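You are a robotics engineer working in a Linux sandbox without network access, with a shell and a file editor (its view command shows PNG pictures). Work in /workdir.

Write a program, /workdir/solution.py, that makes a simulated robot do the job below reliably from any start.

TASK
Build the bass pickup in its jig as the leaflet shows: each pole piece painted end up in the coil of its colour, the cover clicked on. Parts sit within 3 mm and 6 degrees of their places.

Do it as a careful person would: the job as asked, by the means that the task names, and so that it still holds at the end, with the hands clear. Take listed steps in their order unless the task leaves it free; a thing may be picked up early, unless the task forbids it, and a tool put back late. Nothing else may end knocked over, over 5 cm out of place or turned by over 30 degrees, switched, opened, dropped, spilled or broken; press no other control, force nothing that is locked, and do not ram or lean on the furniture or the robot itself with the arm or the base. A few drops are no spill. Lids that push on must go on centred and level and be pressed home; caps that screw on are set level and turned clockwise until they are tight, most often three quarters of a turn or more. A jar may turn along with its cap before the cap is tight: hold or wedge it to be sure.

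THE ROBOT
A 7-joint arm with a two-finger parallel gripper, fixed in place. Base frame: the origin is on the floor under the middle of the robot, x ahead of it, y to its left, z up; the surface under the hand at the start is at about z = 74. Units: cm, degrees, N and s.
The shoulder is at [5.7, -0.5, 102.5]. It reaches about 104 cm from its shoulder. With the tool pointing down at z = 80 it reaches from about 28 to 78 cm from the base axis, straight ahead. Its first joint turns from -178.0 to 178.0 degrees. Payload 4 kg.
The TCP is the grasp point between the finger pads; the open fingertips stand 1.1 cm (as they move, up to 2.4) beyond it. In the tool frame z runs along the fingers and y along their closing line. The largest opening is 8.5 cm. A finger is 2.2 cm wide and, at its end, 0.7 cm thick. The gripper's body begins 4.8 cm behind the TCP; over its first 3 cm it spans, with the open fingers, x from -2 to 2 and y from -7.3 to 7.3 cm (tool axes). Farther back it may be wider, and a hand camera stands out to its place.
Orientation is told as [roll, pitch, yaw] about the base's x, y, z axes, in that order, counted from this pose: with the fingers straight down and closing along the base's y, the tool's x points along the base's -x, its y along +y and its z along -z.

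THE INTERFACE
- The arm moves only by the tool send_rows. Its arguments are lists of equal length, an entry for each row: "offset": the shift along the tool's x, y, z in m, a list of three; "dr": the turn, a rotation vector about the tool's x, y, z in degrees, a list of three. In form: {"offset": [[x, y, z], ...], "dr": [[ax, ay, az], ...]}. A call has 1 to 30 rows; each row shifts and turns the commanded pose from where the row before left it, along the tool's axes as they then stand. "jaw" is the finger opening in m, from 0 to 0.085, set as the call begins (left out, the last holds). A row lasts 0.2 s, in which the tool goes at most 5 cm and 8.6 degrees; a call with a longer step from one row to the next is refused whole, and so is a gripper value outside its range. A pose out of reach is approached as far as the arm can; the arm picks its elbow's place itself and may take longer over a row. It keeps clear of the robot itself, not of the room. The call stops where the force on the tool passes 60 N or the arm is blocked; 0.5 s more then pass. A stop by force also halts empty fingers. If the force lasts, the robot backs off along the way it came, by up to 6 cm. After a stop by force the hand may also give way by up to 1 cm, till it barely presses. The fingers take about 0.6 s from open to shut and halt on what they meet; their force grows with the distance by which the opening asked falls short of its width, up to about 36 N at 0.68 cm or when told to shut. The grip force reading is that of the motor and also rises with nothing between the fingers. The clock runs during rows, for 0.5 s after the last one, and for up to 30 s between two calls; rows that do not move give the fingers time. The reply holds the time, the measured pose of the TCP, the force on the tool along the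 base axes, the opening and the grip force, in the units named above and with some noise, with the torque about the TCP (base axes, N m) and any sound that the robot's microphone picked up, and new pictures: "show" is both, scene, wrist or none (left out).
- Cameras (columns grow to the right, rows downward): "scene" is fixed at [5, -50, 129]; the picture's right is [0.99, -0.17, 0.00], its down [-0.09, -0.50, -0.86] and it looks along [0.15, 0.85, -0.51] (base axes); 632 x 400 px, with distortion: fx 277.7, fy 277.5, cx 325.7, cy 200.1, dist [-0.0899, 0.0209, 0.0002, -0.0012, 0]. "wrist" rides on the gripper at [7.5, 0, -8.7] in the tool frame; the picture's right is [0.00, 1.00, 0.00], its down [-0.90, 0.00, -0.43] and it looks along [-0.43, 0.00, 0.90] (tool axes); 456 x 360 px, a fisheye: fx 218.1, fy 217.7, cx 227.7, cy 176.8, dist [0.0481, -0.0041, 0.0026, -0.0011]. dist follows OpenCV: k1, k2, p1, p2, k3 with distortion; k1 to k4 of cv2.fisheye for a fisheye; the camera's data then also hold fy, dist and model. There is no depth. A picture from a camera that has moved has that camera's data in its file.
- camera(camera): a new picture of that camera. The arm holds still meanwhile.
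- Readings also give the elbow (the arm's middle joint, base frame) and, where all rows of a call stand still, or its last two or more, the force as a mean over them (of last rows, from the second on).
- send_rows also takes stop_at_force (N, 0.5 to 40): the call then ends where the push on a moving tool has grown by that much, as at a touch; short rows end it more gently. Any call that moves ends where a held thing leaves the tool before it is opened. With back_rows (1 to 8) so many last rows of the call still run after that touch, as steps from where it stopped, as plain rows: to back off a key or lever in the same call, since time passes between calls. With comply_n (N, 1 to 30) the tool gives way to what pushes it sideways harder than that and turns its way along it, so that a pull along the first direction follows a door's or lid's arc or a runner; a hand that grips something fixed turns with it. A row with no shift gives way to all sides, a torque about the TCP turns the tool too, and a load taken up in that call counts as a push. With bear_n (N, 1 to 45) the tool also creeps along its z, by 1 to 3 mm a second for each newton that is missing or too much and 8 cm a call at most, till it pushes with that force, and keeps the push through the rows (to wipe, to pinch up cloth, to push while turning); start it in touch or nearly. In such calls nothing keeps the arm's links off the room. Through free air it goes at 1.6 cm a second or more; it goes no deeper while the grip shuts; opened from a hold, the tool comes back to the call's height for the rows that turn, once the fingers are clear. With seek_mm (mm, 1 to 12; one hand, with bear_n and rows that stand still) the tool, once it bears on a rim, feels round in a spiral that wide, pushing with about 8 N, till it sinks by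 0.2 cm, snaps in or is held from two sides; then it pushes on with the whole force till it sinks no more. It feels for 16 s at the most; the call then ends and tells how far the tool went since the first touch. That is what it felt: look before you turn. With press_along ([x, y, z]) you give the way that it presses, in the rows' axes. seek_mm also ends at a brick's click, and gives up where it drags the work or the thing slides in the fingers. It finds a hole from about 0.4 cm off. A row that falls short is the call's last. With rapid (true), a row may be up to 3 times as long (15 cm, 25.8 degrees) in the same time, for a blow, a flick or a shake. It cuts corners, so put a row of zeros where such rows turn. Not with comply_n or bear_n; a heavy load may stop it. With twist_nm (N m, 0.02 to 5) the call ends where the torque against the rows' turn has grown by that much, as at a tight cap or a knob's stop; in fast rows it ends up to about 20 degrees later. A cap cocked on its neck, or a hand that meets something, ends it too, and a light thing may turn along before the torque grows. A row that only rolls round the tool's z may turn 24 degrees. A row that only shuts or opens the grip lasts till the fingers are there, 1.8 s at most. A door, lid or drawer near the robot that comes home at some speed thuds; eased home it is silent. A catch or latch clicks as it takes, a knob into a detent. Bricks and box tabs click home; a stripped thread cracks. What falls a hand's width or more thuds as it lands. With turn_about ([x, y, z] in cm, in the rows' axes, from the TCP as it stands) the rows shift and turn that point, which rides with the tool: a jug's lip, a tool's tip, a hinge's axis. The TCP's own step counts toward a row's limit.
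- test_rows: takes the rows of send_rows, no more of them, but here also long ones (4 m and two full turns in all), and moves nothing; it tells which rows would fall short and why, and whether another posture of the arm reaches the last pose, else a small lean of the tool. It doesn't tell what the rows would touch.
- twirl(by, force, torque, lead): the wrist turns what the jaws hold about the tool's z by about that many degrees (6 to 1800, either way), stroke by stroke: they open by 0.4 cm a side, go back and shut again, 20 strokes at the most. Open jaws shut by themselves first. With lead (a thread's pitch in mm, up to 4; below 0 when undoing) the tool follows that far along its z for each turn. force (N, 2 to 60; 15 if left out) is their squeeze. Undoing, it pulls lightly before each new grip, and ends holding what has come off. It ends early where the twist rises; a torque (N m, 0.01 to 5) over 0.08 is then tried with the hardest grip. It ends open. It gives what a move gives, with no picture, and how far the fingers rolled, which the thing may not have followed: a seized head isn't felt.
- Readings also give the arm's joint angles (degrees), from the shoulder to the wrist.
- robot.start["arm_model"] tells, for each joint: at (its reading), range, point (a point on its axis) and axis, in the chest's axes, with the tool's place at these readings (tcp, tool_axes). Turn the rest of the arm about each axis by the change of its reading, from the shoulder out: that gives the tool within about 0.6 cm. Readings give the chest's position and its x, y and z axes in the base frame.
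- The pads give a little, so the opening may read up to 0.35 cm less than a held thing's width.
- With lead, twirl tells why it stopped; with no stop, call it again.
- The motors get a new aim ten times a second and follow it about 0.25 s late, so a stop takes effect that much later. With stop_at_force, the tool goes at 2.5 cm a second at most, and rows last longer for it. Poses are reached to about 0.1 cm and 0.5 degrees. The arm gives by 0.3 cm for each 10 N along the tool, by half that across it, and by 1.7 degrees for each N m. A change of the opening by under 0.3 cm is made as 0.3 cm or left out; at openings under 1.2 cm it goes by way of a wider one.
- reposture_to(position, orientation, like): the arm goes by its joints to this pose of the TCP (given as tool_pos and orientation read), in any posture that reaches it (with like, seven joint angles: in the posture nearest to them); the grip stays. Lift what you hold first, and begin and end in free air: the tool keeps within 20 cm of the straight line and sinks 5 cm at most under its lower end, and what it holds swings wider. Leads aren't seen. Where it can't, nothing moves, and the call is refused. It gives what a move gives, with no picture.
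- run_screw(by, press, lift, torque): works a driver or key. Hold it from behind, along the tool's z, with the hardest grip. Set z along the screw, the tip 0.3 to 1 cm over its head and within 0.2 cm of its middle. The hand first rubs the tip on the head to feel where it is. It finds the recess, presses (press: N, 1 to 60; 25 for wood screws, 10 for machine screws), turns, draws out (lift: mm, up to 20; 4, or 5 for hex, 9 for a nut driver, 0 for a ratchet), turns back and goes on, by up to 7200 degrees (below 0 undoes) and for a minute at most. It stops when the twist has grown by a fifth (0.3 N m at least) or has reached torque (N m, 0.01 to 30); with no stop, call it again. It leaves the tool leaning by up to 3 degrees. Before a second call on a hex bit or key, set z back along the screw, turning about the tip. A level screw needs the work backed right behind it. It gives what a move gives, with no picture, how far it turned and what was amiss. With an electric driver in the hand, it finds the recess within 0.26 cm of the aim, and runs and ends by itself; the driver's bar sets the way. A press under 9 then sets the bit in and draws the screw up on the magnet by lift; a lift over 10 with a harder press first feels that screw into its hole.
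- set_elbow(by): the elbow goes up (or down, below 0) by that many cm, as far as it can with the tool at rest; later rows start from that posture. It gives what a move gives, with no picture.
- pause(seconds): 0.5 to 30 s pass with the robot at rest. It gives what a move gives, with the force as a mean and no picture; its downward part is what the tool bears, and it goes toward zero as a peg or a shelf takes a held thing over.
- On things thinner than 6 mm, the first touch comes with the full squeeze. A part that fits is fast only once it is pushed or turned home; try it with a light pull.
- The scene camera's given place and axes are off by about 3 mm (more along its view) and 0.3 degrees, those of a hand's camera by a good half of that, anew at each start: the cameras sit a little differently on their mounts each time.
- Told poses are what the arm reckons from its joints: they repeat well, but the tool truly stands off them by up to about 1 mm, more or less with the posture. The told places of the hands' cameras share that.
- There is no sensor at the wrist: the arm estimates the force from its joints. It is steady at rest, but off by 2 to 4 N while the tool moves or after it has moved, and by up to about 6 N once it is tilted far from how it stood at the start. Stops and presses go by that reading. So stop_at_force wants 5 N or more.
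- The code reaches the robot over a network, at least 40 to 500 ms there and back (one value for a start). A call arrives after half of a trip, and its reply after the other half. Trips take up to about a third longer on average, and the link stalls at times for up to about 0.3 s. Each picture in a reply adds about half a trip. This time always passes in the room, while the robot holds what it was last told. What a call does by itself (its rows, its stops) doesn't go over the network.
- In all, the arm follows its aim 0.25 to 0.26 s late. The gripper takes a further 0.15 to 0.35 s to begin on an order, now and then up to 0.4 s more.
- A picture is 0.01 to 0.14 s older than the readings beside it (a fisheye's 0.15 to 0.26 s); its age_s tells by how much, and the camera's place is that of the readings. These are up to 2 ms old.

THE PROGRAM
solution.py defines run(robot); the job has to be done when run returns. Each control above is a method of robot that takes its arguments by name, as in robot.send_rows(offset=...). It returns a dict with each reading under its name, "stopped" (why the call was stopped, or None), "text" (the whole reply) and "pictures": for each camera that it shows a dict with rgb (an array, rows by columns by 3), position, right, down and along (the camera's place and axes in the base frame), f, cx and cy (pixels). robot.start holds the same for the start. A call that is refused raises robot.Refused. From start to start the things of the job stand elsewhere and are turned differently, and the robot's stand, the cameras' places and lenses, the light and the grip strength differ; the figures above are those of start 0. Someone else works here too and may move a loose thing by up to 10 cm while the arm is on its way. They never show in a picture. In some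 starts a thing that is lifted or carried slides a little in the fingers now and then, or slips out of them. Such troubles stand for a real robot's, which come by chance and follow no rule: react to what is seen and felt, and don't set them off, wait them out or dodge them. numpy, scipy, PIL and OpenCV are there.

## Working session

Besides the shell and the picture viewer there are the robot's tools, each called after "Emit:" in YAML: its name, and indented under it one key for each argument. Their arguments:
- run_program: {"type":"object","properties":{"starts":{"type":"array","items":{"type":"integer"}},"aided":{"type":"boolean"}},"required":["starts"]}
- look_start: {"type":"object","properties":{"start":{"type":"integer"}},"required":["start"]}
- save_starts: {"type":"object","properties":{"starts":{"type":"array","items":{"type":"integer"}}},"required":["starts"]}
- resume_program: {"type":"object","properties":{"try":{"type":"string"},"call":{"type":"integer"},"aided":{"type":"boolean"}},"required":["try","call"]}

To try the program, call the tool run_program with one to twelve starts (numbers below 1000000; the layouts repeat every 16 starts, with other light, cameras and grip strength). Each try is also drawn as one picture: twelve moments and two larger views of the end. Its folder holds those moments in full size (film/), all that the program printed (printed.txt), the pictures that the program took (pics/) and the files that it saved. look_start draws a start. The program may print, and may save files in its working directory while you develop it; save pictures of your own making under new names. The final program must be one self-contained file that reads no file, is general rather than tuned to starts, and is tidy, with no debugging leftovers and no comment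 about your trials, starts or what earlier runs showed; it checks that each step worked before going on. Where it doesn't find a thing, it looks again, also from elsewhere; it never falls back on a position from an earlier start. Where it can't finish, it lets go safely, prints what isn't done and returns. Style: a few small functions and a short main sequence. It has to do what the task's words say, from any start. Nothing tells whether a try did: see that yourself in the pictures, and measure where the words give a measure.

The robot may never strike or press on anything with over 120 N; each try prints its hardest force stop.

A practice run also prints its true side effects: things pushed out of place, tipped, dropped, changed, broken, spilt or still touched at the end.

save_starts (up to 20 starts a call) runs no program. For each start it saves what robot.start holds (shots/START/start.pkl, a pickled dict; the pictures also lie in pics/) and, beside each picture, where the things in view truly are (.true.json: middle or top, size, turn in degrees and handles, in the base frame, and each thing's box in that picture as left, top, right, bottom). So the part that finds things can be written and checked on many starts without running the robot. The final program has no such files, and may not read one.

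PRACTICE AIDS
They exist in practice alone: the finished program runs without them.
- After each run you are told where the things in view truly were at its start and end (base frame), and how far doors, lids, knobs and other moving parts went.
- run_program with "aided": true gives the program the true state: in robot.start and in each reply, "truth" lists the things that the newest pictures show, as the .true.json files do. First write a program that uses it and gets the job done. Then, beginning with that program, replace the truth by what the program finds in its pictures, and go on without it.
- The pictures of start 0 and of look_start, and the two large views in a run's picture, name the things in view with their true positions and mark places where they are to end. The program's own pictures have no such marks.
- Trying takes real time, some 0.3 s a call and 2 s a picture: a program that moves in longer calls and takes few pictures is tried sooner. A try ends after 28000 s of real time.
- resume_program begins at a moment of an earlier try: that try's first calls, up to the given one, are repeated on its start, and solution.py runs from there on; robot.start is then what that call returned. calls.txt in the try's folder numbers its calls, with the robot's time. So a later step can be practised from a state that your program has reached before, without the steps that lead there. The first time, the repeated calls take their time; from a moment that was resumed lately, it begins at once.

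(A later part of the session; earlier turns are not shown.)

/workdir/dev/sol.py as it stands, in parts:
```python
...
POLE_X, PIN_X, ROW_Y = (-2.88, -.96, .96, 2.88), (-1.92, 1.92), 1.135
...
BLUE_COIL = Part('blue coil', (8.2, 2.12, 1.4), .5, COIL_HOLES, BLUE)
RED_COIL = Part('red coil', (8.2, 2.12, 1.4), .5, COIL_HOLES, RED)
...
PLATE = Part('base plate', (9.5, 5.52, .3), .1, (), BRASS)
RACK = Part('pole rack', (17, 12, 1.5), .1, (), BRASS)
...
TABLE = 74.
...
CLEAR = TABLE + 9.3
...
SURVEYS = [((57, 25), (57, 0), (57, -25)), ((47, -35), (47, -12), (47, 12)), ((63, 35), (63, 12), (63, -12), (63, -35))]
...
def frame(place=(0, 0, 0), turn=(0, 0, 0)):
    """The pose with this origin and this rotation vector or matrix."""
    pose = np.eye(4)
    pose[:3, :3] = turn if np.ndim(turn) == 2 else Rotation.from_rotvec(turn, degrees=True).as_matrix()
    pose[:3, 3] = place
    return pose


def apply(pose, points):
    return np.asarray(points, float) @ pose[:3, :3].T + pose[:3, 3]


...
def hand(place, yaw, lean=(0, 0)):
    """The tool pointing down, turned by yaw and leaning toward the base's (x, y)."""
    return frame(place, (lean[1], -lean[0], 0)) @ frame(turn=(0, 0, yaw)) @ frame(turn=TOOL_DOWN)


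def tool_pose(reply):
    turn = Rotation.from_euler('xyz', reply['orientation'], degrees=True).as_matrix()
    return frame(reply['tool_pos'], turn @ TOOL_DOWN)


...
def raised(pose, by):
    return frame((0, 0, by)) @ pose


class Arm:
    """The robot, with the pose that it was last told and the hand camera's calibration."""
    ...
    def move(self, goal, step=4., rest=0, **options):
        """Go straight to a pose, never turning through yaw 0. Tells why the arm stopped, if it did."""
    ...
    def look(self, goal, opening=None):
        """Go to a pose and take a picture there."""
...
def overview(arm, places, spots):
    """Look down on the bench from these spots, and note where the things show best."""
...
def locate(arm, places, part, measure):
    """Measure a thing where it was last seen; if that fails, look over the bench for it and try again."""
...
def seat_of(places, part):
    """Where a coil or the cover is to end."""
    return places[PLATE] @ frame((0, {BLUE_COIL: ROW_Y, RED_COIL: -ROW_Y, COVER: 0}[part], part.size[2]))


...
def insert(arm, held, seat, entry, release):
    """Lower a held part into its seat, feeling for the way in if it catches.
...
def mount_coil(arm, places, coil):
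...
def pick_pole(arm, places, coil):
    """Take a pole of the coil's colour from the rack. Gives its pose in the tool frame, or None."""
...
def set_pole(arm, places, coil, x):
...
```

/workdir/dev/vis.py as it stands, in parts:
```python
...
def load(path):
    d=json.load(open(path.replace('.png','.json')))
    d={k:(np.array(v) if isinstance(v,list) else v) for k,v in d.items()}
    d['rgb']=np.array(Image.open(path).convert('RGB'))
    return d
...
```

```bash
cd /workdir; sed -n 330,800p dev/sol.py
```

```text
        if part in places and (part is PLATE or is_seated(places, part)):
            continue
        limit = places[PLATE][0, 3] + 13 if PLATE in places else np.inf  # the leaflet's drawings stand behind the jig
        pose, score = max((search(shot, part, frame((*shot.camera[:2, 3], TABLE + height)), 24, limit) for shot in shots),
                          key=lambda found: found[1])
        if score > (.85 if part is PLATE else .6):
            places[part] = pose


def locate(arm, places, part, measure):
    """Measure a thing where it was last seen; if that fails, look over the bench for it and try again."""
    for spots in [()] + SURVEYS:
        if spots:
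            overview(arm, places, spots)
        pose = measure(arm, part, places[part]) if part in places else None
        if pose is not None:
            places[part] = pose
            return pose
        places.pop(part, None)
    raise Unfinished(f'the {part.name} was not found')


def measure_plate(arm, part, guess):
    shot = arm.view(guess[:3, 3], 90, 6.5, 6.5)
    pose, share = fit([shot], part, search(shot, part, frame(guess[:3, 3]), 3)[0], (.3, .3, .1, 0, 0, 3))
    far_side_first = pose @ frame(turn=(0, 0, 0 if pose[0, 1] > 0 else 180))
    return far_side_first if share > .7 else None


def measure_loose(arm, part, guess):
    """A coil's or the cover's pose, however it leans, from a picture on either side of it."""
    shots, pose = [], guess
    for side in (-4, 4):
        shots.append(arm.view(pose[:3, 3] + side * pose[:3, 1] * (1, 1, 0) * np.sign(pose[:2, 1] @ guess[:2, 1]), 180))
        if len(shots) == 1:
            pose = search(shots[0], part, frame(guess[:3, 3]), 5)[0]
        pose, share = fit(shots, part, pose, (.5, .5, .6, 12, 6, 4))
        if share < .6:
            return None
    return pose


def measure_rack(arm, part, guess):
    """The rack's pose; its poles' painted ends, seen from all round, also calibrate the camera."""
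    guess = search(arm.view(guess[:3, 3], 180, 5, 8), part, frame(guess[:3, 3]), 6)[0]
    top = frame((*guess[:2, 3], RACK_TOP))
    shots = [arm.view(top[:3, 3], *view) for view in ((90, 1.5, 6.5), (180, 1.5, 6.5), (180, 7, 6.5), (270, 1.5, 6.5))]
    seen = [(shot, dot) for shot in shots for tone in (RED, BLUE) for dot in dots(shot, tone, top, 9)]
    ends = []
    for _, dot in seen:
        if all(norm(dot - end) > 1.5 for end in ends):
            ends.append(dot)
    if len(ends) < 4:
        return None
    which = [norm(ends - dot, axis=1).argmin() for _, dot in seen]

    def misses(change):
        mount = frame(change[:3] * .2, change[3:6] * .2)
        points = ends + np.pad(change[6:].reshape(-1, 2), ((0, 0), (0, 1)))
        return np.r_[change[:6], 4 * np.ravel([shot.project(points[k], shot.told @ mount) - shot.project(dot)
                                                for (shot, dot), k in zip(seen, which)])]

    best = least_squares(misses, np.zeros(6 + 2 * len(ends)), loss='soft_l1')
    if best.fun.std() > 4 or len(seen) < 2.5 * len(ends):
        return None
    arm.mount = frame(best.x[:3] * .2, best.x[3:6] * .2)
    return guess


def seat_of(places, part):
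    """Where a coil or the cover is to end."""
    return places[PLATE] @ frame((0, {BLUE_COIL: ROW_Y, RED_COIL: -ROW_Y, COVER: 0}[part], part.size[2]))


def is_seated(places, part):
    if part not in (BLUE_COIL, RED_COIL, COVER):
        return False
    ends = [(x * part.size[0] / 2, 0, 0) for x in (-1, 1)]
    return norm(np.sort(apply(inv(seat_of(places, part)) @ places[part], ends), axis=0) - ends, axis=1).max() < .4


# Handling

def intrusion(tool, opening, solids):
    """How deep the hand would reach into the bench or into solids, which are (part, pose) pairs."""
    boxes = finger_boxes(opening) + [((-4, 4), (-7.3, 7.3), (-8, -4.8)), ((4, 9.5), (-2.5, 2.5), (-11, -6.5))]
    points = apply(tool, [point for box in boxes for point in product(*(np.linspace(*span, 4) for span in box))])
    depths = [TABLE - points[:, 2]]
    for part, pose in solids:
        x, y, z = apply(inv(pose), points).T
        depths.append(np.minimum(face_depth(part, x, y), -z))
    return np.max(depths)


def plan_grip(arm, part, pose, solids, depth):
    """The tool's pose and the opening for gripping a part's sides, as squarely as room and reach allow."""
    roll = np.degrees(np.arcsin(pose[2, 1]))
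    plans = []
    for flip, shift, pitch, skew, play in product((0, 180), (0, -1, 1, -2, 2), (0, -5, 5, -10, 10, -15, 15, -22, 22),
                                                  (0, -roll / 3, -roll / 1.5, -roll, -5, 5, -10, 10), (1.2, .7)):
        tool = pose @ frame((shift, 0, -depth), (skew, pitch, 0)) @ hand((0, 0, tip_depth(part.size[1])), flip)
        cost = 3 * abs(shift) + abs(pitch) + 1.5 * abs(skew) - 4 * play + abs(yaw_and_lean(tool)[0] - 150) / 60
        if arm.reaches(tool) and arm.reaches(tool @ frame((0, 0, -HOVER))) and 30 < yaw_and_lean(tool)[0] < 330:
            plans.append((cost, tool, part.size[1] + play))
    best = (np.inf, None, None)
    for cost, tool, opening in sorted(plans, key=lambda plan: plan[0]):
        if cost < best[0]:
            cost += 100 * max(intrusion(tool, opening, solids) + .2, 0)
            best = min(best, (cost, tool, opening), key=lambda plan: plan[0])
    if best[1] is None:
        raise Unfinished(f'the {part.name} is out of reach')
    return best[1:]


def close_on(arm, tool, width):
    """Go down to a pose and grip; lets go again unless something of this width is held."""
    opening = arm.opening
    if not arm.move(tool, step=.3, stop_at_force=8):
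        arm.jaws(0)
        arm.move(arm.aim, show='wrist')
        if -.4 < arm.opening - width < .45:
            return True
        arm.jaws(opening)
    arm.move(tool @ frame((0, 0, -HOVER)))
    return False


def pick_loose(arm, places, part):
    """Take up a coil or the cover. Gives its pose in the tool frame, or None if it was missed."""
    pose = locate(arm, places, part, measure_loose)
    solids = [(other, places[other]) for other in places if other is not part]
    solids += [(solid, raised(places[PLATE], height)) for solid, height in JIG]
    tool, opening = plan_grip(arm, part, pose, solids, GRIP_DEPTH[part])
    shot = arm.look(tool @ frame((0, 0, -HOVER)), opening)
    now, share = fit([shot], part, pose, (.3, .3, .05, 1, 1, 2))
    if share < .6 or not close_on(arm, now @ inv(pose) @ tool, part.size[1]):
        return None
    return inv(arm.pose) @ now


def insert(arm, held, seat, entry, release):
    """Lower a held part into its seat, feeling for the way in if it catches.

    entry and release are the heights over the seat at which it can catch and at which it can be let go.
    """
    tool = seat @ inv(held)
    arm.move(raised(tool, entry + .35), step=1, rest=1)
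    if arm.move(raised(tool, release), step=.06, stop_at_force=5) and arm.pose[2, 3] > tool[2, 3] + release + .15:
        arm.move(arm.aim, rest=2, bear_n=5, seek_mm=4)
    height = arm.pose[2, 3] - tool[2, 3]
    if height < release - .15:
        arm.move(raised(arm.aim, release - height), step=.2)
    return height < release + .2


def carry_in(arm, part, held, seat, entry, release):
    """Bring a held coil or cover to its seat. Tells whether it went in; it is still held either way."""
    seat = seat @ frame(turn=(0, 0, 0 if (seat @ inv(held))[1, 0] < 0 else 180))
    arm.move(arm.aim @ frame((0, 0, -HOVER)), step=1)
    for _ in range(3):
        shot = arm.look(raised(seat, entry + 1.2) @ inv(held))
        guess = search(shot, part, shot.tool @ held, 1.5, yaws=[0])[0]
        pose, share = fit([shot], part, guess, (.4, .2, .4, 6, 6, 2))
        if arm.opening < part.size[1] - .5 or share < .5:
            return False
        held = inv(shot.tool) @ pose
        if insert(arm, held, seat, entry, release):
            return True
    return False


def inspect(arm, places, part, yaw=90):
    """Whether a coil or the cover is seen to sit in its seat."""
    seat = seat_of(places, part)
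    shot = arm.view(seat[:3, 3], yaw, 5.5, 5.5)
    pose, share = fit([shot], part, search(shot, part, seat, 1.5)[0], (.3, .3, .5, 3, 5, 3))
    if share > .5:
        places[part] = pose
    return share > .5 and is_seated(places, part)


def let_go(arm):
    arm.jaws(min(arm.opening + .9, 8.5))
    arm.move(raised(arm.aim, 2), step=1)


# The steps of the leaflet

def mount_coil(arm, places, coil):
    for _ in range(TRIES):
        held = pick_loose(arm, places, coil)
        if held is not None:
            carry_in(arm, coil, held, seat_of(places, coil), 1., .62)
            let_go(arm)
            if inspect(arm, places, coil):
                return
    raise Unfinished(f'the {coil.name} does not sit on its pins')


def pick_pole(arm, places, coil):
    """Take a pole of the coil's colour from the rack. Gives its pose in the tool frame, or None."""
    top = frame((*places[RACK][:2, 3], RACK_TOP))
    ends = dots(arm.view(top[:3, 3], 180, 5, 6.5), coil.tone, top, 8)
    if not len(ends):
        return None
    end = min(ends, key=lambda end: end[0])
    grips = [frame(end) @ hand((0, 0, -.75), 180, (lean, 0)) @ frame((0, 0, -tip_depth(POLE_WIDTH))) for lean in range(0, 30, 2)]
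    tool = next((grip for grip in grips if arm.reaches(raised(grip, CLEAR - grip[2, 3]))), grips[-1])
    ends = dots(arm.look(raised(tool, HOVER), 2.4), coil.tone, frame(end), .6)
    if len(ends) != 1 or not close_on(arm, frame(ends[0] - end) @ tool, POLE_WIDTH):
        return None
    held = inv(arm.pose) @ frame(ends[0])
    held[1, 3] = 0
    return held


def set_pole(arm, places, coil, x):
    for _ in range(TRIES):
        inspect(arm, places, coil, 180)
        hole = apply(places[coil], (x * np.sign(places[coil][:3, 0] @ places[PLATE][:3, 0]), 0, 0))
        seat = frame((*hole[:2], places[PLATE][2, 3] + POLE_LENGTH))
        held = pick_pole(arm, places, coil)
        if held is not None:
            arm.move(raised(arm.aim, HOVER), step=1)
            for _ in range(3):
                arm.look(raised(seat, 2.4) @ inv(held))
                if arm.opening < .5:
                    arm.move(raised(arm.aim, 1))
                    for yaw in (180, 90):
                        arm.view(arm.pose[:3, 3] * (1, 1, 0) + (0, 0, 76), yaw)
                    break
                if insert(arm, held, seat, 1.4, .8):
                    let_go(arm)
                    return
            raise Unfinished('pole')
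    raise Unfinished(f'a pole is missing in the {coil.name}')


def press_cover(arm, places):
    """Push on the cover's long edges, beside the poles, harder and harder till it snaps."""
    tool = seat_of(places, COVER) @ hand((0, 0, tip_depth(4.1)), 180)
    arm.travel(raised(tool, 1.5), jaw=.041, rest=2)
    arm.move(tool, step=.1, stop_at_force=6)
    for _ in range(14):
        if 'snap' in arm.heard or arm.reply['ft_force'][2] > 50 or arm.move(raised(arm.aim, -.2), rest=2):
            break
    arm.move(raised(tool, 2.5), step=.5)


def mount_cover(arm, places):
    for _ in range(TRIES):
        held = pick_loose(arm, places, COVER)
        if held is not None:
            carry_in(arm, COVER, held, seat_of(places, COVER), 1.4, .3)
            let_go(arm)
            inspect(arm, places, COVER)
            press_cover(arm, places)
            if inspect(arm, places, COVER):
                return
    raise Unfinished('the cover is not on')


def run(robot):
    arm, places = Arm(robot), {}
    try:
        overview(arm, places, SURVEYS[0])
        locate(arm, places, RACK, measure_rack)
        locate(arm, places, PLATE, measure_plate)
        for coil in (BLUE_COIL, RED_COIL):
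            mount_coil(arm, places, coil)
        for coil, x in product((BLUE_COIL, RED_COIL), POLE_X):
            set_pole(arm, places, coil, x)
        mount_cover(arm, places)
    except (Unfinished, robot.Refused) as trouble:
        print('Not finished:', trouble)
    arm.move(raised(arm.aim, 8))
```

View /workdir/start0/pics/000_wrist.png

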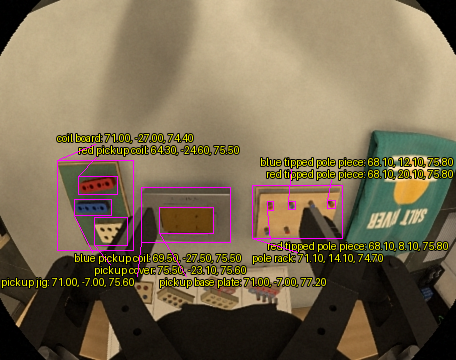

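```bash
cd /workdir; cat mk dev/trace.py dev/drops.py dev/ed.py dev/showlog.py dev/ev.py dev/vis.py; ls runs/015_start39 runs/014_start32
```

```text
#!/bin/bash
cd /workdir; cat dev/sol.py dev/trace.py > solution.py; python3 -m py_compile solution.py; rm -rf __pycache__


# ---- development trace ----
import pickle as _pk, sys as _sys, time as _time
_LOG = []; _OUT = open('trace.txt', 'w')
def _p(*a): print(*a, file=_OUT); _OUT.flush()
def _d(T):
    return '(%.2f %.2f %.2f yaw %.1f tilt %.1f)' % (*T[:3, 3], np.degrees(np.arctan2(T[1, 0], T[0, 0])), np.degrees(np.arccos(min(abs(T[2, 2]), 1))))
def _s(x):
    if isinstance(x, Part): return x.name
    if isinstance(x, np.ndarray): return _d(x) if x.shape == (4, 4) else str(np.round(x, 2).tolist())
    if isinstance(x, tuple): return ' '.join(_s(v) for v in x)
    if isinstance(x, float): return '%.2f' % x
    return str(x) if isinstance(x, (bool, np.bool_, int, str, type(None))) else ''
def _wrap(name):
    f = globals().get(name)
    if f is None: return
    def g(*a, **k):
        r = f(*a, **k)
        _p('   ', name, ' '.join(x.name for x in a if isinstance(x, Part)), '->', _s(r))
        return r
    globals()[name] = g
for _n in 'fit plan_grip close_on pick_loose insert carry_in inspect pick_pole measure_rack set_pole mount_coil mount_cover press_cover has_pole held_pole find_pole find_fallen stand_up'.split(): _wrap(_n)
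class _Spy:
    def __init__(self, robot): self._r = robot; self.start = robot.start; self.Refused = robot.Refused; _LOG.append(robot.start)
    def __getattr__(self, n):
        f = getattr(self._r, n)
        def g(**k):
            r = f(**k)
            fr = _sys._getframe(1); names = []
            while fr and fr.f_code.co_name != 'run':
                if fr.f_code.co_name not in ('move', 'g', 'travel', '<listcomp>', '<genexpr>'): names.append(fr.f_code.co_name)
                fr = fr.f_back
            r['tag'] = '<'.join(names[:3]); _LOG.append(r)
            if 'tool_pos' in r:
                extra = [l[:110] for l in r['text'].split('\n') if l.split(':')[0] not in ('time', 'tool_pos', 'orientation', 'ft_force', 'mean force', 'moment', 'width', 'finger_force', 'joint angles', 'elbow', "joints allow a turn about the tool's z of", 'chest position', 'chest axes')]
                _p(len(_LOG) - 1, r['tag'], 'P' * bool(r.get('pictures')), r['tool_pos'], r['orientation'], 'F', r['ft_force'], 'w', r['width'], 't', r['time'], *extra)
            return r
        return g
_run = run
def run(robot):
    try: _run(_Spy(robot))
    finally:
        _pk.dump(_LOG, open('log.pkl', 'wb'))
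        ev = [(i, r['tag'].split('<')[0], str(r['stopped']).split(': ')[-1][:28]) for i, r in enumerate(_LOG) if r.get('stopped') and not r['tag'].startswith(('insert', 'press'))]
        print('seeks', sum('since the first touch' in r.get('text', '') for r in _LOG), 'sounds', [(i, v) for i, r in enumerate(_LOG) for k, v in r.items() if k == 'heard'], ev, 'cpu %.0f' % _time.process_time())


def run(robot):
    arm, places = Arm(robot), {}
    rng = np.random.default_rng(int(abs(robot.start['joint angles'][6]) * 10))
    overview(arm, places, SURVEYS[0])
    locate(arm, places, RACK, measure_rack)
    locate(arm, places, PLATE, measure_plate)
    for coil in (BLUE_COIL, RED_COIL):
        mount_coil(arm, places, coil)
    pickle.dump((arm.white, arm.mount, {p.name: T for p, T in places.items()}), open('state.pkl', 'wb'))
    for k, (coil, x) in enumerate(product((BLUE_COIL, RED_COIL), POLE_X)):
        try:
            if k in (0, 1):
                set_pole(arm, places, coil, x)
                continue
            held = pick_pole(arm, places, coil)
            if held is None:
                continue
            seat = seat_of(places, coil) @ frame((x, 0, .7))
            goal = raised(frame(seat[:3, 3]), 2.7) @ inv(held)
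            arm.move(raised(arm.aim, CLEAR - arm.aim[2, 3]))
            f = rng.uniform(0.1, .95)
            arm.move(frame(f * (goal - arm.aim)[:3, 3]) @ arm.aim)
            at = arm.aim[:3, 3].copy(); at[2] = 75.5
            arm.move(goal, jaw=.03)
            for dx, dy in ((0, 0), (6, 0), (0, 6), (-6, 0), (0, -6)):
                drop_view(arm, at + (dx, dy, 0))
        except Unfinished as e:
            print(e)
def drop_view(arm, p):
    arm.view(p, 180, 7.5, 8)
import pickle
def sub(old,new,path='/workdir/dev/sol.py'):
    s=open(path).read(); assert s.count(old)==1,(s.count(old),old); open(path,'w').write(s.replace(old,new))
def func(name,new,path='/workdir/dev/sol.py'):
    import ast
    s=open(path).read(); lines=s.split('\n')
    n=[n for n in ast.walk(ast.parse(s)) if isinstance(n,(ast.FunctionDef,ast.ClassDef)) and n.name==name]; assert len(n)==1,(name,len(n)); n=n[0]
    first=min([n.lineno]+[d.lineno for d in n.decorator_list])
    body=new.strip('\n').split('\n') if new.strip() else []
    lines[first-1:n.end_lineno+(0 if body else 2 if n.col_offset==0 else 1)]=body
    open(path,'w').write('\n'.join(lines))
import sys; sys.path.insert(0,'/workdir/dev')
from vis import *
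from PIL import ImageDraw
run=sys.argv[1]; idx=[int(i) for i in sys.argv[2].split(',')]
crop=tuple(map(int,sys.argv[3].split(','))) if len(sys.argv)>3 else (0,0,456,360)
sc=float(sys.argv[4]) if len(sys.argv)>4 else 1; cols=int(sys.argv[5]) if len(sys.argv)>5 else 4
L=logs(run); ims=[]
for i in idx:
    a=L[i]['pictures']['wrist']['rgb']; a=(255*(a/255.)**.8).astype(np.uint8)
    im=Image.fromarray(a).crop(crop); im=im.resize((int(im.width*sc),int(im.height*sc)),Image.BICUBIC).rotate(180); ImageDraw.Draw(im).text((3,3),str(i),fill=(255,255,0)); ims.append(im)
w,h=ims[0].size; M=Image.new('RGB',(w*cols,h*((len(ims)+cols-1)//cols)))
for k,im in enumerate(ims): M.paste(im,((k%cols)*w,(k//cols)*h))
M.save('/tmp/m1.png')
import sys,pickle,glob,numpy as np
sys.path.insert(0,'/workdir/dev')
from sol import *
run=glob.glob('/workdir/runs/*'+sys.argv[1])[-1] if '_' in sys.argv[1] else sorted(glob.glob('/workdir/runs/*_start'+sys.argv[1]))[-1]
a,b=int(sys.argv[2]),int(sys.argv[3]); L=pickle.load(open(run+'/log.pkl','rb'))
notes={}; k=0
for l in open(run+'/trace.txt'):
    if l[0].isdigit(): k=int(l.split()[0])
    else: notes.setdefault(k,[]).append(l.strip())
prev=set()
for i,r in enumerate(L[:b+1]):
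    now=[(t['name'].replace('pickup ','').replace(' tipped pole piece','P'),tuple(t['centre']),t.get('yaw'),t.get('tilt')) for t in r.get('truth',[]) if any(w in t['name'] for w in ('p coil','cover','pole p'))]
    new=[n for n in now if n not in prev]; prev|=set(now)
    if i>=a and 'tool_pos' in r:
        print(i,r.get('tag','')[:22],'P'*bool(r.get('pictures')),*r['tool_pos'],'|',*r['orientation'],'F',*[round(f) for f in r['ft_force']],'w',r['width'],'t',r['time'],str(r['stopped'] or '').replace('stopped in ','')[:44],r.get('heard',''),*[f'[{n[0]} {n[1]} {n[2]:.0f} t{n[3]}]' for n in new[:3]])
        for n in notes.get(i,[]):
            if n.split()[0] not in ('close_on','carry_in','set_pole','mount_coil'): print('     ',n)
import numpy as np, cv2, json, pickle
from PIL import Image
from scipy.spatial.transform import Rotation as Rot
def load(path):
    d=json.load(open(path.replace('.png','.json')))
    d={k:(np.array(v) if isinstance(v,list) else v) for k,v in d.items()}
    d['rgb']=np.array(Image.open(path).convert('RGB'))
    return d
def camT(p):
    T=np.eye(4); T[:3,:3]=Rot.from_matrix(np.c_[p['right'],p['down'],p['along']]).as_matrix(); T[:3,3]=p['position']; return T
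def proj(p,X,T=None):
    T=camT(p) if T is None else T
    c=(np.asarray(X,float)-T[:3,3])@T[:3,:3]
    r=np.hypot(c[...,0],c[...,1])+1e-12; th=np.arctan2(r,c[...,2]); k=p['dist']; t2=th*th
    d=th*(1+t2*(k[0]+t2*(k[1]+t2*(k[2]+t2*k[3]))))/r
    return np.stack([p['f']*d*c[...,0]+p['cx'],p['fy']*d*c[...,1]+p['cy']],-1)
def ortho(p,c,z,half,res,T=None):
    xs=c[0]+np.arange(half[0],-half[0],-res); ys=c[1]+np.arange(half[1],-half[1],-res)
    X=np.stack(np.broadcast_arrays(xs[:,None],ys[None],z),-1)
    uv=proj(p,X,T).astype(np.float32)
    return cv2.remap(p['rgb'],uv[...,0],uv[...,1],cv2.INTER_CUBIC)
def grid(im,res,step=1.0):
    im=im.copy(); h,w=im.shape[:2]; n=int(round(step/res))
    for i in range((h//2)%n,h,n): im[i,::4]=(255,255,0)
    for j in range((w//2)%n,w,n): im[::4,j]=(255,255,0)
    return im

from scipy.optimize import least_squares
from scipy.ndimage import map_coordinates, gaussian_filter, gaussian_filter1d
def pose(v):
    T=np.eye(4); T[:3,:3]=Rot.from_rotvec(v[3:6],degrees=True).as_matrix(); T[:3,3]=v[:3]; return T
def ap(T,X): return np.asarray(X,float)@T[:3,:3].T+T[:3,3]
def ring(c,r,n=24):
    a=np.arange(n)*2*np.pi/n; d=np.c_[np.cos(a),np.sin(a),0*a]
    return np.asarray(c)+r*d, d
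def edges(p,feat,T,X,N,reach=3.):
    """feature falls along N"""
    uv=proj(p,X,T); tan=proj(p,X+0.01*np.cross([0,0,1],N),T)-uv
    n=np.c_[tan[:,1],-tan[:,0]]; n/=np.linalg.norm(n,axis=1)[:,None]
    n*=np.sign(((proj(p,X+0.01*N,T)-uv)*n).sum(1))[:,None]
    s=np.arange(-reach,reach+.01,.25)
    q=uv[:,None]+s[None,:,None]*n[:,None]
    prof=map_coordinates(feat,[q[...,1],q[...,0]],order=3,mode='nearest')
    g=-gaussian_filter1d(prof,2.5,axis=1,order=1,mode='nearest')*4
    k=np.clip(g.argmax(1),1,len(s)-2); i=np.arange(len(k))
    a,b,c=g[i,k-1],g[i,k],g[i,k+1]
    d=s[k]+.25*np.clip(.5*(a-c)/np.minimum(a-2*b+c,-1e-9),-1,1)
    return uv+d[:,None]*n,n,b
def feature(p,kind):
    r,g,b=np.moveaxis(p['rgb'].astype(float),-1,0)
    return {'red':r-g,'blue':b-r,'R':r,'B':b,'lum':(r+g)/2,'gold':(r+g)/2-b}[kind]
def logs(run):
    L=pickle.load(open(f'/workdir/runs/{run}/log.pkl','rb')); return L
runs/014_start32:
calls.txt
film
film.png
log.pkl
pics
printed.txt
solution.py
trace.txt

runs/015_start39:
calls.txt
film
film.png
log.pkl
pics
printed.txt
solution.py
state.pkl
trace.txt
```

```bash
cd /workdir/dev; cat > dropset.py <<'EOF'
import sys,pickle,glob,numpy as np
sys.path.insert(0,'/workdir/dev')
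from sol import *
def cases():
    for run in sorted(glob.glob('/workdir/runs/015_*')):
        L=pickle.load(open(run+'/log.pkl','rb')); white,mount,pl=pickle.load(open(run+'/state.pkl','rb'))
        idx=[i for i,r in enumerate(L) if 'drop_view' in r.get('tag','') and 'wrist' in r.get('pictures',{})]
        for k in range(0,len(idx),5):
            ii=idx[k:k+5]
            yield run,ii,L,white,mount,pl
if __name__=='__main__':
    for run,ii,L,white,mount,pl in cases():
        T={}
        for i in ii:
            for t in L[i]['truth']:
                if 'pole p' in t['name']: T[(t['name'][:3],*t['centre'])]=t
        print(run[-7:],ii[0],'jig',pl['base plate'][:2,3].round(1))
        last=t
    print(last)
    for t in L[ii[0]]['truth']: print(t['name'],t['centre'],t.get('size'),t.get('yaw'),t.get('tilt'))
EOF
python3 dropset.py | tail -32; python3 ev.py 014_start32 0 400 | tail -14;  python3 ev.py 014_start34 0 400 | tail -12
```

```text
start43 114 jig [61. -7.]
start43 128 jig [61. -7.]
start43 142 jig [61. -7.]
start43 156 jig [61. -7.]
start44 98 jig [71. -7.]
start44 112 jig [71. -7.]
start44 126 jig [71. -7.]
start44 140 jig [71. -7.]
start44 154 jig [71. -7.]
start46 89 jig [61. -7.]
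start46 103 jig [61. -7.]
start46 117 jig [61. -7.]
start46 131 jig [61. -7.]
start46 145 jig [61. -7.]
start46 159 jig [61. -7.]
{'name': 'pickup leaflet', 'centre': [84.8, -16.8, 87.3], 'size': [42.0, 19.3, 26.5], 'yaw': -87.0, 'tilt': 0, 'foot_top_z': [74.0, 100.5]}
red pickup coil [59.8, -7.0, 77.6] [8.2, 2.1, 1.4] -90.0 0
red tipped pole piece [58.6, 3.0, 74.5] [1.0, 1.0, 2.1] 23.0 90
red tipped pole piece [59.8, -5.6, 78.8] [1.0, 1.0, 2.1] 86.0 113
red tipped pole piece [61.1, 2.7, 74.5] [1.0, 1.0, 2.1] 167.0 90
red tipped pole piece [59.8, 4.3, 74.5] [1.0, 1.0, 2.1] 178.0 90
blue pickup coil [62.1, -7.0, 77.6] [8.2, 2.1, 1.4] 90.0 0
blue tipped pole piece [62.0, -6.0, 77.9] [1.0, 1.0, 2.1] -90.0 0
blue tipped pole piece [62.0, -4.1, 77.9] [1.0, 1.0, 2.1] -90.0 0
blue tipped pole piece [74.2, -9.2, 74.5] [1.0, 1.0, 2.1] 0.0 90
blue tipped pole piece [62.7, -2.3, 78.4] [1.0, 1.0, 2.1] -84.0 35
pickup cover [66.8, -29.0, 75.6] [9.1, 5.1, 1.7] 1.0 0
pole rack [60.9, 14.0, 74.7] [17.0, 12.0, 1.5] -90.0 0
pickup base plate [61.0, -7.0, 77.2] [9.6, 5.6, 1.3] -90.0 0
pickup jig [61.0, -7.0, 75.6] [16.0, 11.0, 3.3] -90.0 0
coil board [60.4, -26.9, 74.4] [15.0, 22.0, 0.8] -87.0 0
pickup leaflet [84.8, -16.8, 87.3] [42.0, 19.3, 26.5] -87.0 0
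50 jaws<close_on<pick_pol  68.07 12.07 78.58 | 0.0 0.0 -180.0 F -1 -2 -1 w 0.96 t 112.9   [blueP (68.1, 12.1, 75.9) -90 t3]
51 close_on<pick_pole<set P 68.07 12.07 78.58 | -0.1 0.0 -180.0 F -1 -2 -1 w 0.96 t 113.8  
      pick_pole blue coil -> (-0.03 0.00 1.68 yaw 0.0 tilt 0.1)
52 set_pole  68.08 12.04 81.07 | -0.1 0.0 -180.0 F 0 -1 -1 w 0.96 t 115.1   [blueP (68.1, 12.0, 78.4) -90 t3]
53 look<set_pole  68.1 12.09 83.28 | -0.1 0.0 -180.0 F 1 -1 -1 w 0.96 t 116.0   [blueP (68.2, 12.1, 80.5) -90 t3]
54 look<set_pole  71.54 -1.66 83.2 | -0.3 0.0 -179.9 F 0 0 1 w 0.0 t 117.5 row 5: the held thing left the tool; the com  [blueP (70.0, 2.4, 74.5) -1 t90]
55 look<set_pole P 71.54 -1.69 83.23 | -0.1 0.0 -180.0 F -1 -1 1 w 0.0 t 118.8  
56 set_pole  71.5 -1.68 84.14 | -0.1 0.0 -180.0 F -1 -1 0 w 0.0 t 119.7  
57 look<view<set_pole  66.47 -1.65 83.34 | 0.0 0.2 -180.0 F -1 0 -1 w 0.0 t 120.8  
58 look<view<set_pole P 66.5 -1.67 82.97 | -0.1 0.1 -180.0 F -1 -2 0 w 8.53 t 122.1  
59 look<view<set_pole  66.47 -1.65 83.33 | -0.1 0.1 -180.0 F -1 -1 0 w 8.53 t 123.0  
60 look<view<set_pole  66.52 3.37 83.35 | 0.0 -0.2 90.0 F -1 -1 0 w 8.53 t 126.4  
61 look<view<set_pole P 66.49 3.37 83.02 | 0.0 -0.2 90.1 F 0 -1 1 w 8.53 t 127.7  
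62   66.5 3.36 91.02 | 0.0 -0.2 90.1 F -1 -1 -1 w 8.53 t 129.0  
      pick_pole red coil -> (-0.02 0.00 1.68 yaw 0.3 tilt 0.2)
159 set_pole  69.05 26.05 81.02 | -0.2 -0.1 -179.7 F -1 0 0 w 0.96 t 306.4   [redP (69.0, 26.0, 78.3) -90 t2]
160 look<set_pole  69.04 26.03 83.33 | -0.2 0.0 -179.7 F 0 0 1 w 0.96 t 307.4   [redP (69.0, 26.0, 80.6) -90 t1]
161 look<set_pole  66.49 9.45 83.32 | -0.4 0.1 -179.6 F -1 0 0 w 0.0 t 309.0 row 5: the held thing left the tool; the com  [redP (67.3, 12.3, 74.5) 179 t90]
162 look<set_pole P 66.51 9.44 83.34 | -0.3 0.1 -179.6 F -1 0 0 w 0.0 t 310.3  
163 set_pole  66.43 9.44 84.25 | -0.3 0.0 -179.7 F 0 0 0 w 0.0 t 311.3  
164 look<view<set_pole  61.45 9.41 83.32 | -0.1 -0.1 179.8 F -1 0 1 w 0.0 t 312.4  
165 look<view<set_pole P 61.45 9.4 82.95 | 0.0 -0.3 179.8 F 0 -1 0 w 8.52 t 313.6  
166 look<view<set_pole  61.44 9.38 83.31 | -0.1 -0.3 179.8 F -1 -1 0 w 8.52 t 314.6  
167 look<view<set_pole  61.41 14.46 83.33 | -0.3 0.0 90.0 F 0 -1 1 w 8.52 t 317.9  
168 look<view<set_pole P 61.41 14.43 83.01 | -0.3 0.0 90.1 F -1 -1 2 w 8.52 t 319.2  
169   61.45 14.39 91.08 | -0.3 0.0 90.1 F -1 0 0 w 8.52 t 320.6  
```

```bash
cd /workdir/dev; cat > d1.py <<'EOF'
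from dropset import *
from PIL import Image, ImageDraw
def stray(L,ii,pl):
    T={}
    for i in ii:
        for t in L[i]['truth']:
            if 'pole p' in t['name'] and t['tilt']>8 : T[(t['name'][:3],*np.round(t['centre'],0))]=t
    return list(T.values())
if __name__=='__main__':
    allc=list(cases()); last={}
    for c in allc: last[c[0]]=c
    ims=[]
    for run,ii,L,white,mount,pl in last.values():
        a=L[ii[0]]['pictures']['wrist']['rgb']; a=(255*(a/255.)**.8).astype(np.uint8)
        im=Image.fromarray(a).crop((40,20,416,310)).resize((752,580),Image.BICUBIC).rotate(180)
        ims.append(im)
        print(run[-7:],'jig',pl['base plate'][:2,3].round(1),[(t['name'][:3],t['centre'],t['yaw'],t['tilt']) for t in stray(L,ii,pl)])
    M=Image.new('RGB',(752*2,580*2))
    for k,im in enumerate(ims[:4]): M.paste(im,((k%2)*752,(k//2)*580))
    M.save('/tmp/m1.png')
EOF
python3 d1.py
```

```text
start39 jig [ 61.1 -11.9] [('red', [53.3, -1.1, 74.5], -180.0, 90), ('red', [59.5, -6.8, 77.8], 176.0, 90), ('red', [58.0, -0.4, 74.5], 123.0, 90), ('red', [60.7, -2.8, 74.5], -84.0, 90), ('blu', [62.3, -15.4, 78.8], -176.0, 90), ('blu', [69.2, -4.8, 74.5], 136.0, 90)]
start40 jig [66.   3.1] [('red', [64.8, 3.5, 78.8], -46.0, 73), ('red', [66.7, 3.0, 78.8], -141.0, 91), ('red', [65.1, 0.8, 78.8], -1.0, 90), ('blu', [69.7, 9.1, 77.1], -75.0, 90)]
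start43 jig [61. -7.] [('red', [51.7, -4.6, 74.5], 70.0, 90), ('red', [60.3, -5.1, 78.8], 179.0, 90), ('red', [61.4, -2.4, 78.3], -106.0, 14), ('blu', [61.5, -7.3, 78.8], -152.0, 90)]
start44 jig [71. -7.] [('red', [70.8, 0.3, 77.1], -173.0, 89), ('red', [71.9, -5.2, 78.8], -83.0, 90)]
start46 jig [61. -7.] [('red', [58.6, 3.0, 74.5], 23.0, 90), ('red', [59.8, -5.6, 78.8], 86.0, 113), ('red', [61.1, 2.7, 74.5], 167.0, 90), ('red', [59.8, 4.3, 74.5], 178.0, 90), ('blu', [74.2, -9.2, 74.5], 0.0, 90), ('blu', [62.7, -2.3, 78.4], -84.0, 35)]
```

View /tmp/m1.png

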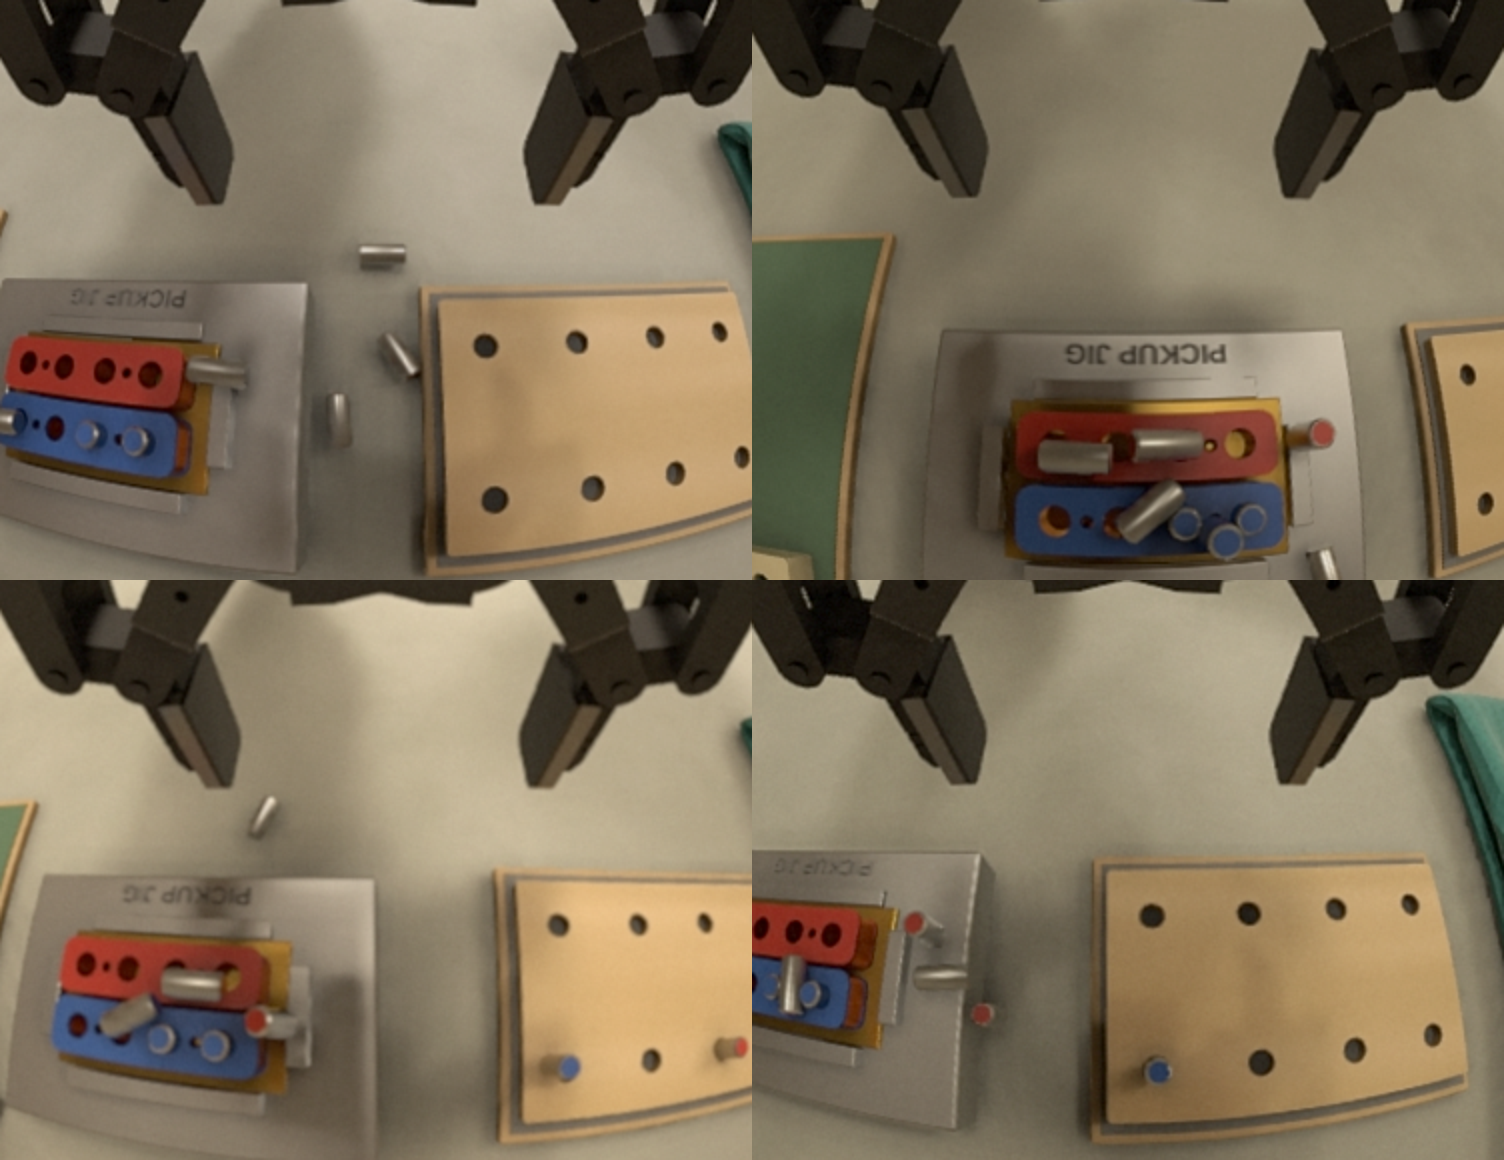

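```bash
cd /workdir/dev; cat > slides.py <<'EOF'
import sys,pickle,glob,numpy as np
from sol import *
for run in sorted(sum((glob.glob('/workdir/runs/'+a+'*') for a in sys.argv[1:]),[])):
    L=pickle.load(open(run+'/log.pkl','rb')); out=[]; first=None
    for i,r in enumerate(L):
        if 'tool_pos' not in r: continue
        w=r['width']; kind='pole p' if .7<w<1.2 else 'p coil' if 1.8<w<2.3 else 'cover' if 4.7<w<5.3 else None
        if not kind or r['finger_force']<10: first=None; continue
        T=tool_pose(r)
        c=[(norm(apply(inv(T),t['centre'])-(0,0,2.5)),t) for t in r['truth'] if kind in t['name']]
        if not c: continue
        d,t=min(c,key=lambda x:x[0])
        if d>3: continue
        p=apply(inv(T),t['centre'])
        if first is None: first=(p,t['tilt']); continue
        if norm(p-first[0])>.22 or abs(t['tilt']-first[1])>4:
            out.append((i,kind,r['tag'][:12],(p-first[0]).round(2).tolist(),first[1],t['tilt'])); first=(p,t['tilt'])
    print(run[-11:],*out,sep='\n   ')
EOF
python3 slides.py 012 013 014 015
```

```text
/012_start7
/013_start7
014_start32
014_start33
   (21, 'p coil', 'look<carry_i', [0.14, -0.19, -0.01], 1, 0)
   (42, 'p coil', 'look<carry_i', [0.02, -0.26, 0.01], 23, 2)
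   (180, 'cover', 'look<carry_i', [-0.07, -0.27, 0.1], 0, 0)
014_start34
   (42, 'p coil', 'look<carry_i', [0.07, 0.02, -0.03], 26, 1)
014_start35
   (186, 'cover', 'look<carry_i', [0.07, 0.01, -0.08], 5, 0)
014_start36
   (23, 'p coil', 'look<carry_i', [-0.02, -0.05, -0.01], 12, 1)
   (52, 'p coil', 'insert<carry', [0.07, -0.01, 0.03], 0, 5)
014_start37
015_start39
015_start40
015_start43
015_start44
015_start46
```

```bash
cd /workdir/dev; cat > drops.py <<'EOF'


def run(robot):
    arm, places = Arm(robot), {}
    rng = np.random.default_rng(int(abs(robot.start['joint angles'][6]) * 10) + 5)
    overview(arm, places, SURVEYS[0])
    locate(arm, places, RACK, measure_rack)
    locate(arm, places, PLATE, measure_plate)
    for coil in (BLUE_COIL, RED_COIL):
        mount_coil(arm, places, coil)
    pickle.dump((arm.white, arm.mount, {p.name: T for p, T in places.items()}), open('state.pkl', 'wb'))
    drop_view(arm, places)
    for k, (coil, x) in enumerate(product((BLUE_COIL, RED_COIL), POLE_X)):
        try:
            if k in (0, 1):
                set_pole(arm, places, coil, x)
                continue
            held = pick_pole(arm, places, coil)
            if held is None:
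                continue
            seat = seat_of(places, coil) @ frame((x, 0, .7))
            goal = raised(frame(seat[:3, 3]), 2.7) @ inv(held)
            arm.move(raised(arm.aim, CLEAR - arm.aim[2, 3]))
            f = rng.uniform(0., .85)
            arm.move(frame(f * (goal - arm.aim)[:3, 3]) @ arm.aim)
            arm.move(goal, jaw=.03)
            drop_view(arm, places)
        except Unfinished as e:
            print(e)
def drop_view(arm, places):
    x, y = places[PLATE][:2, 3]
    for dx, dy in ((-1, -2), (-1, 10), (-1, 22), (-15, 22), (-15, 10), (-15, -2)):
        arm.look(hand((x + dx, y + dy, TABLE + 10), 180, (15, 0)), 8.5)
import pickle
EOF
cd /workdir; cat dev/sol.py dev/drops.py dev/trace.py > solution.py; python3 -m py_compile solution.py; rm -rf __pycache__
```

```text
(no output)
```

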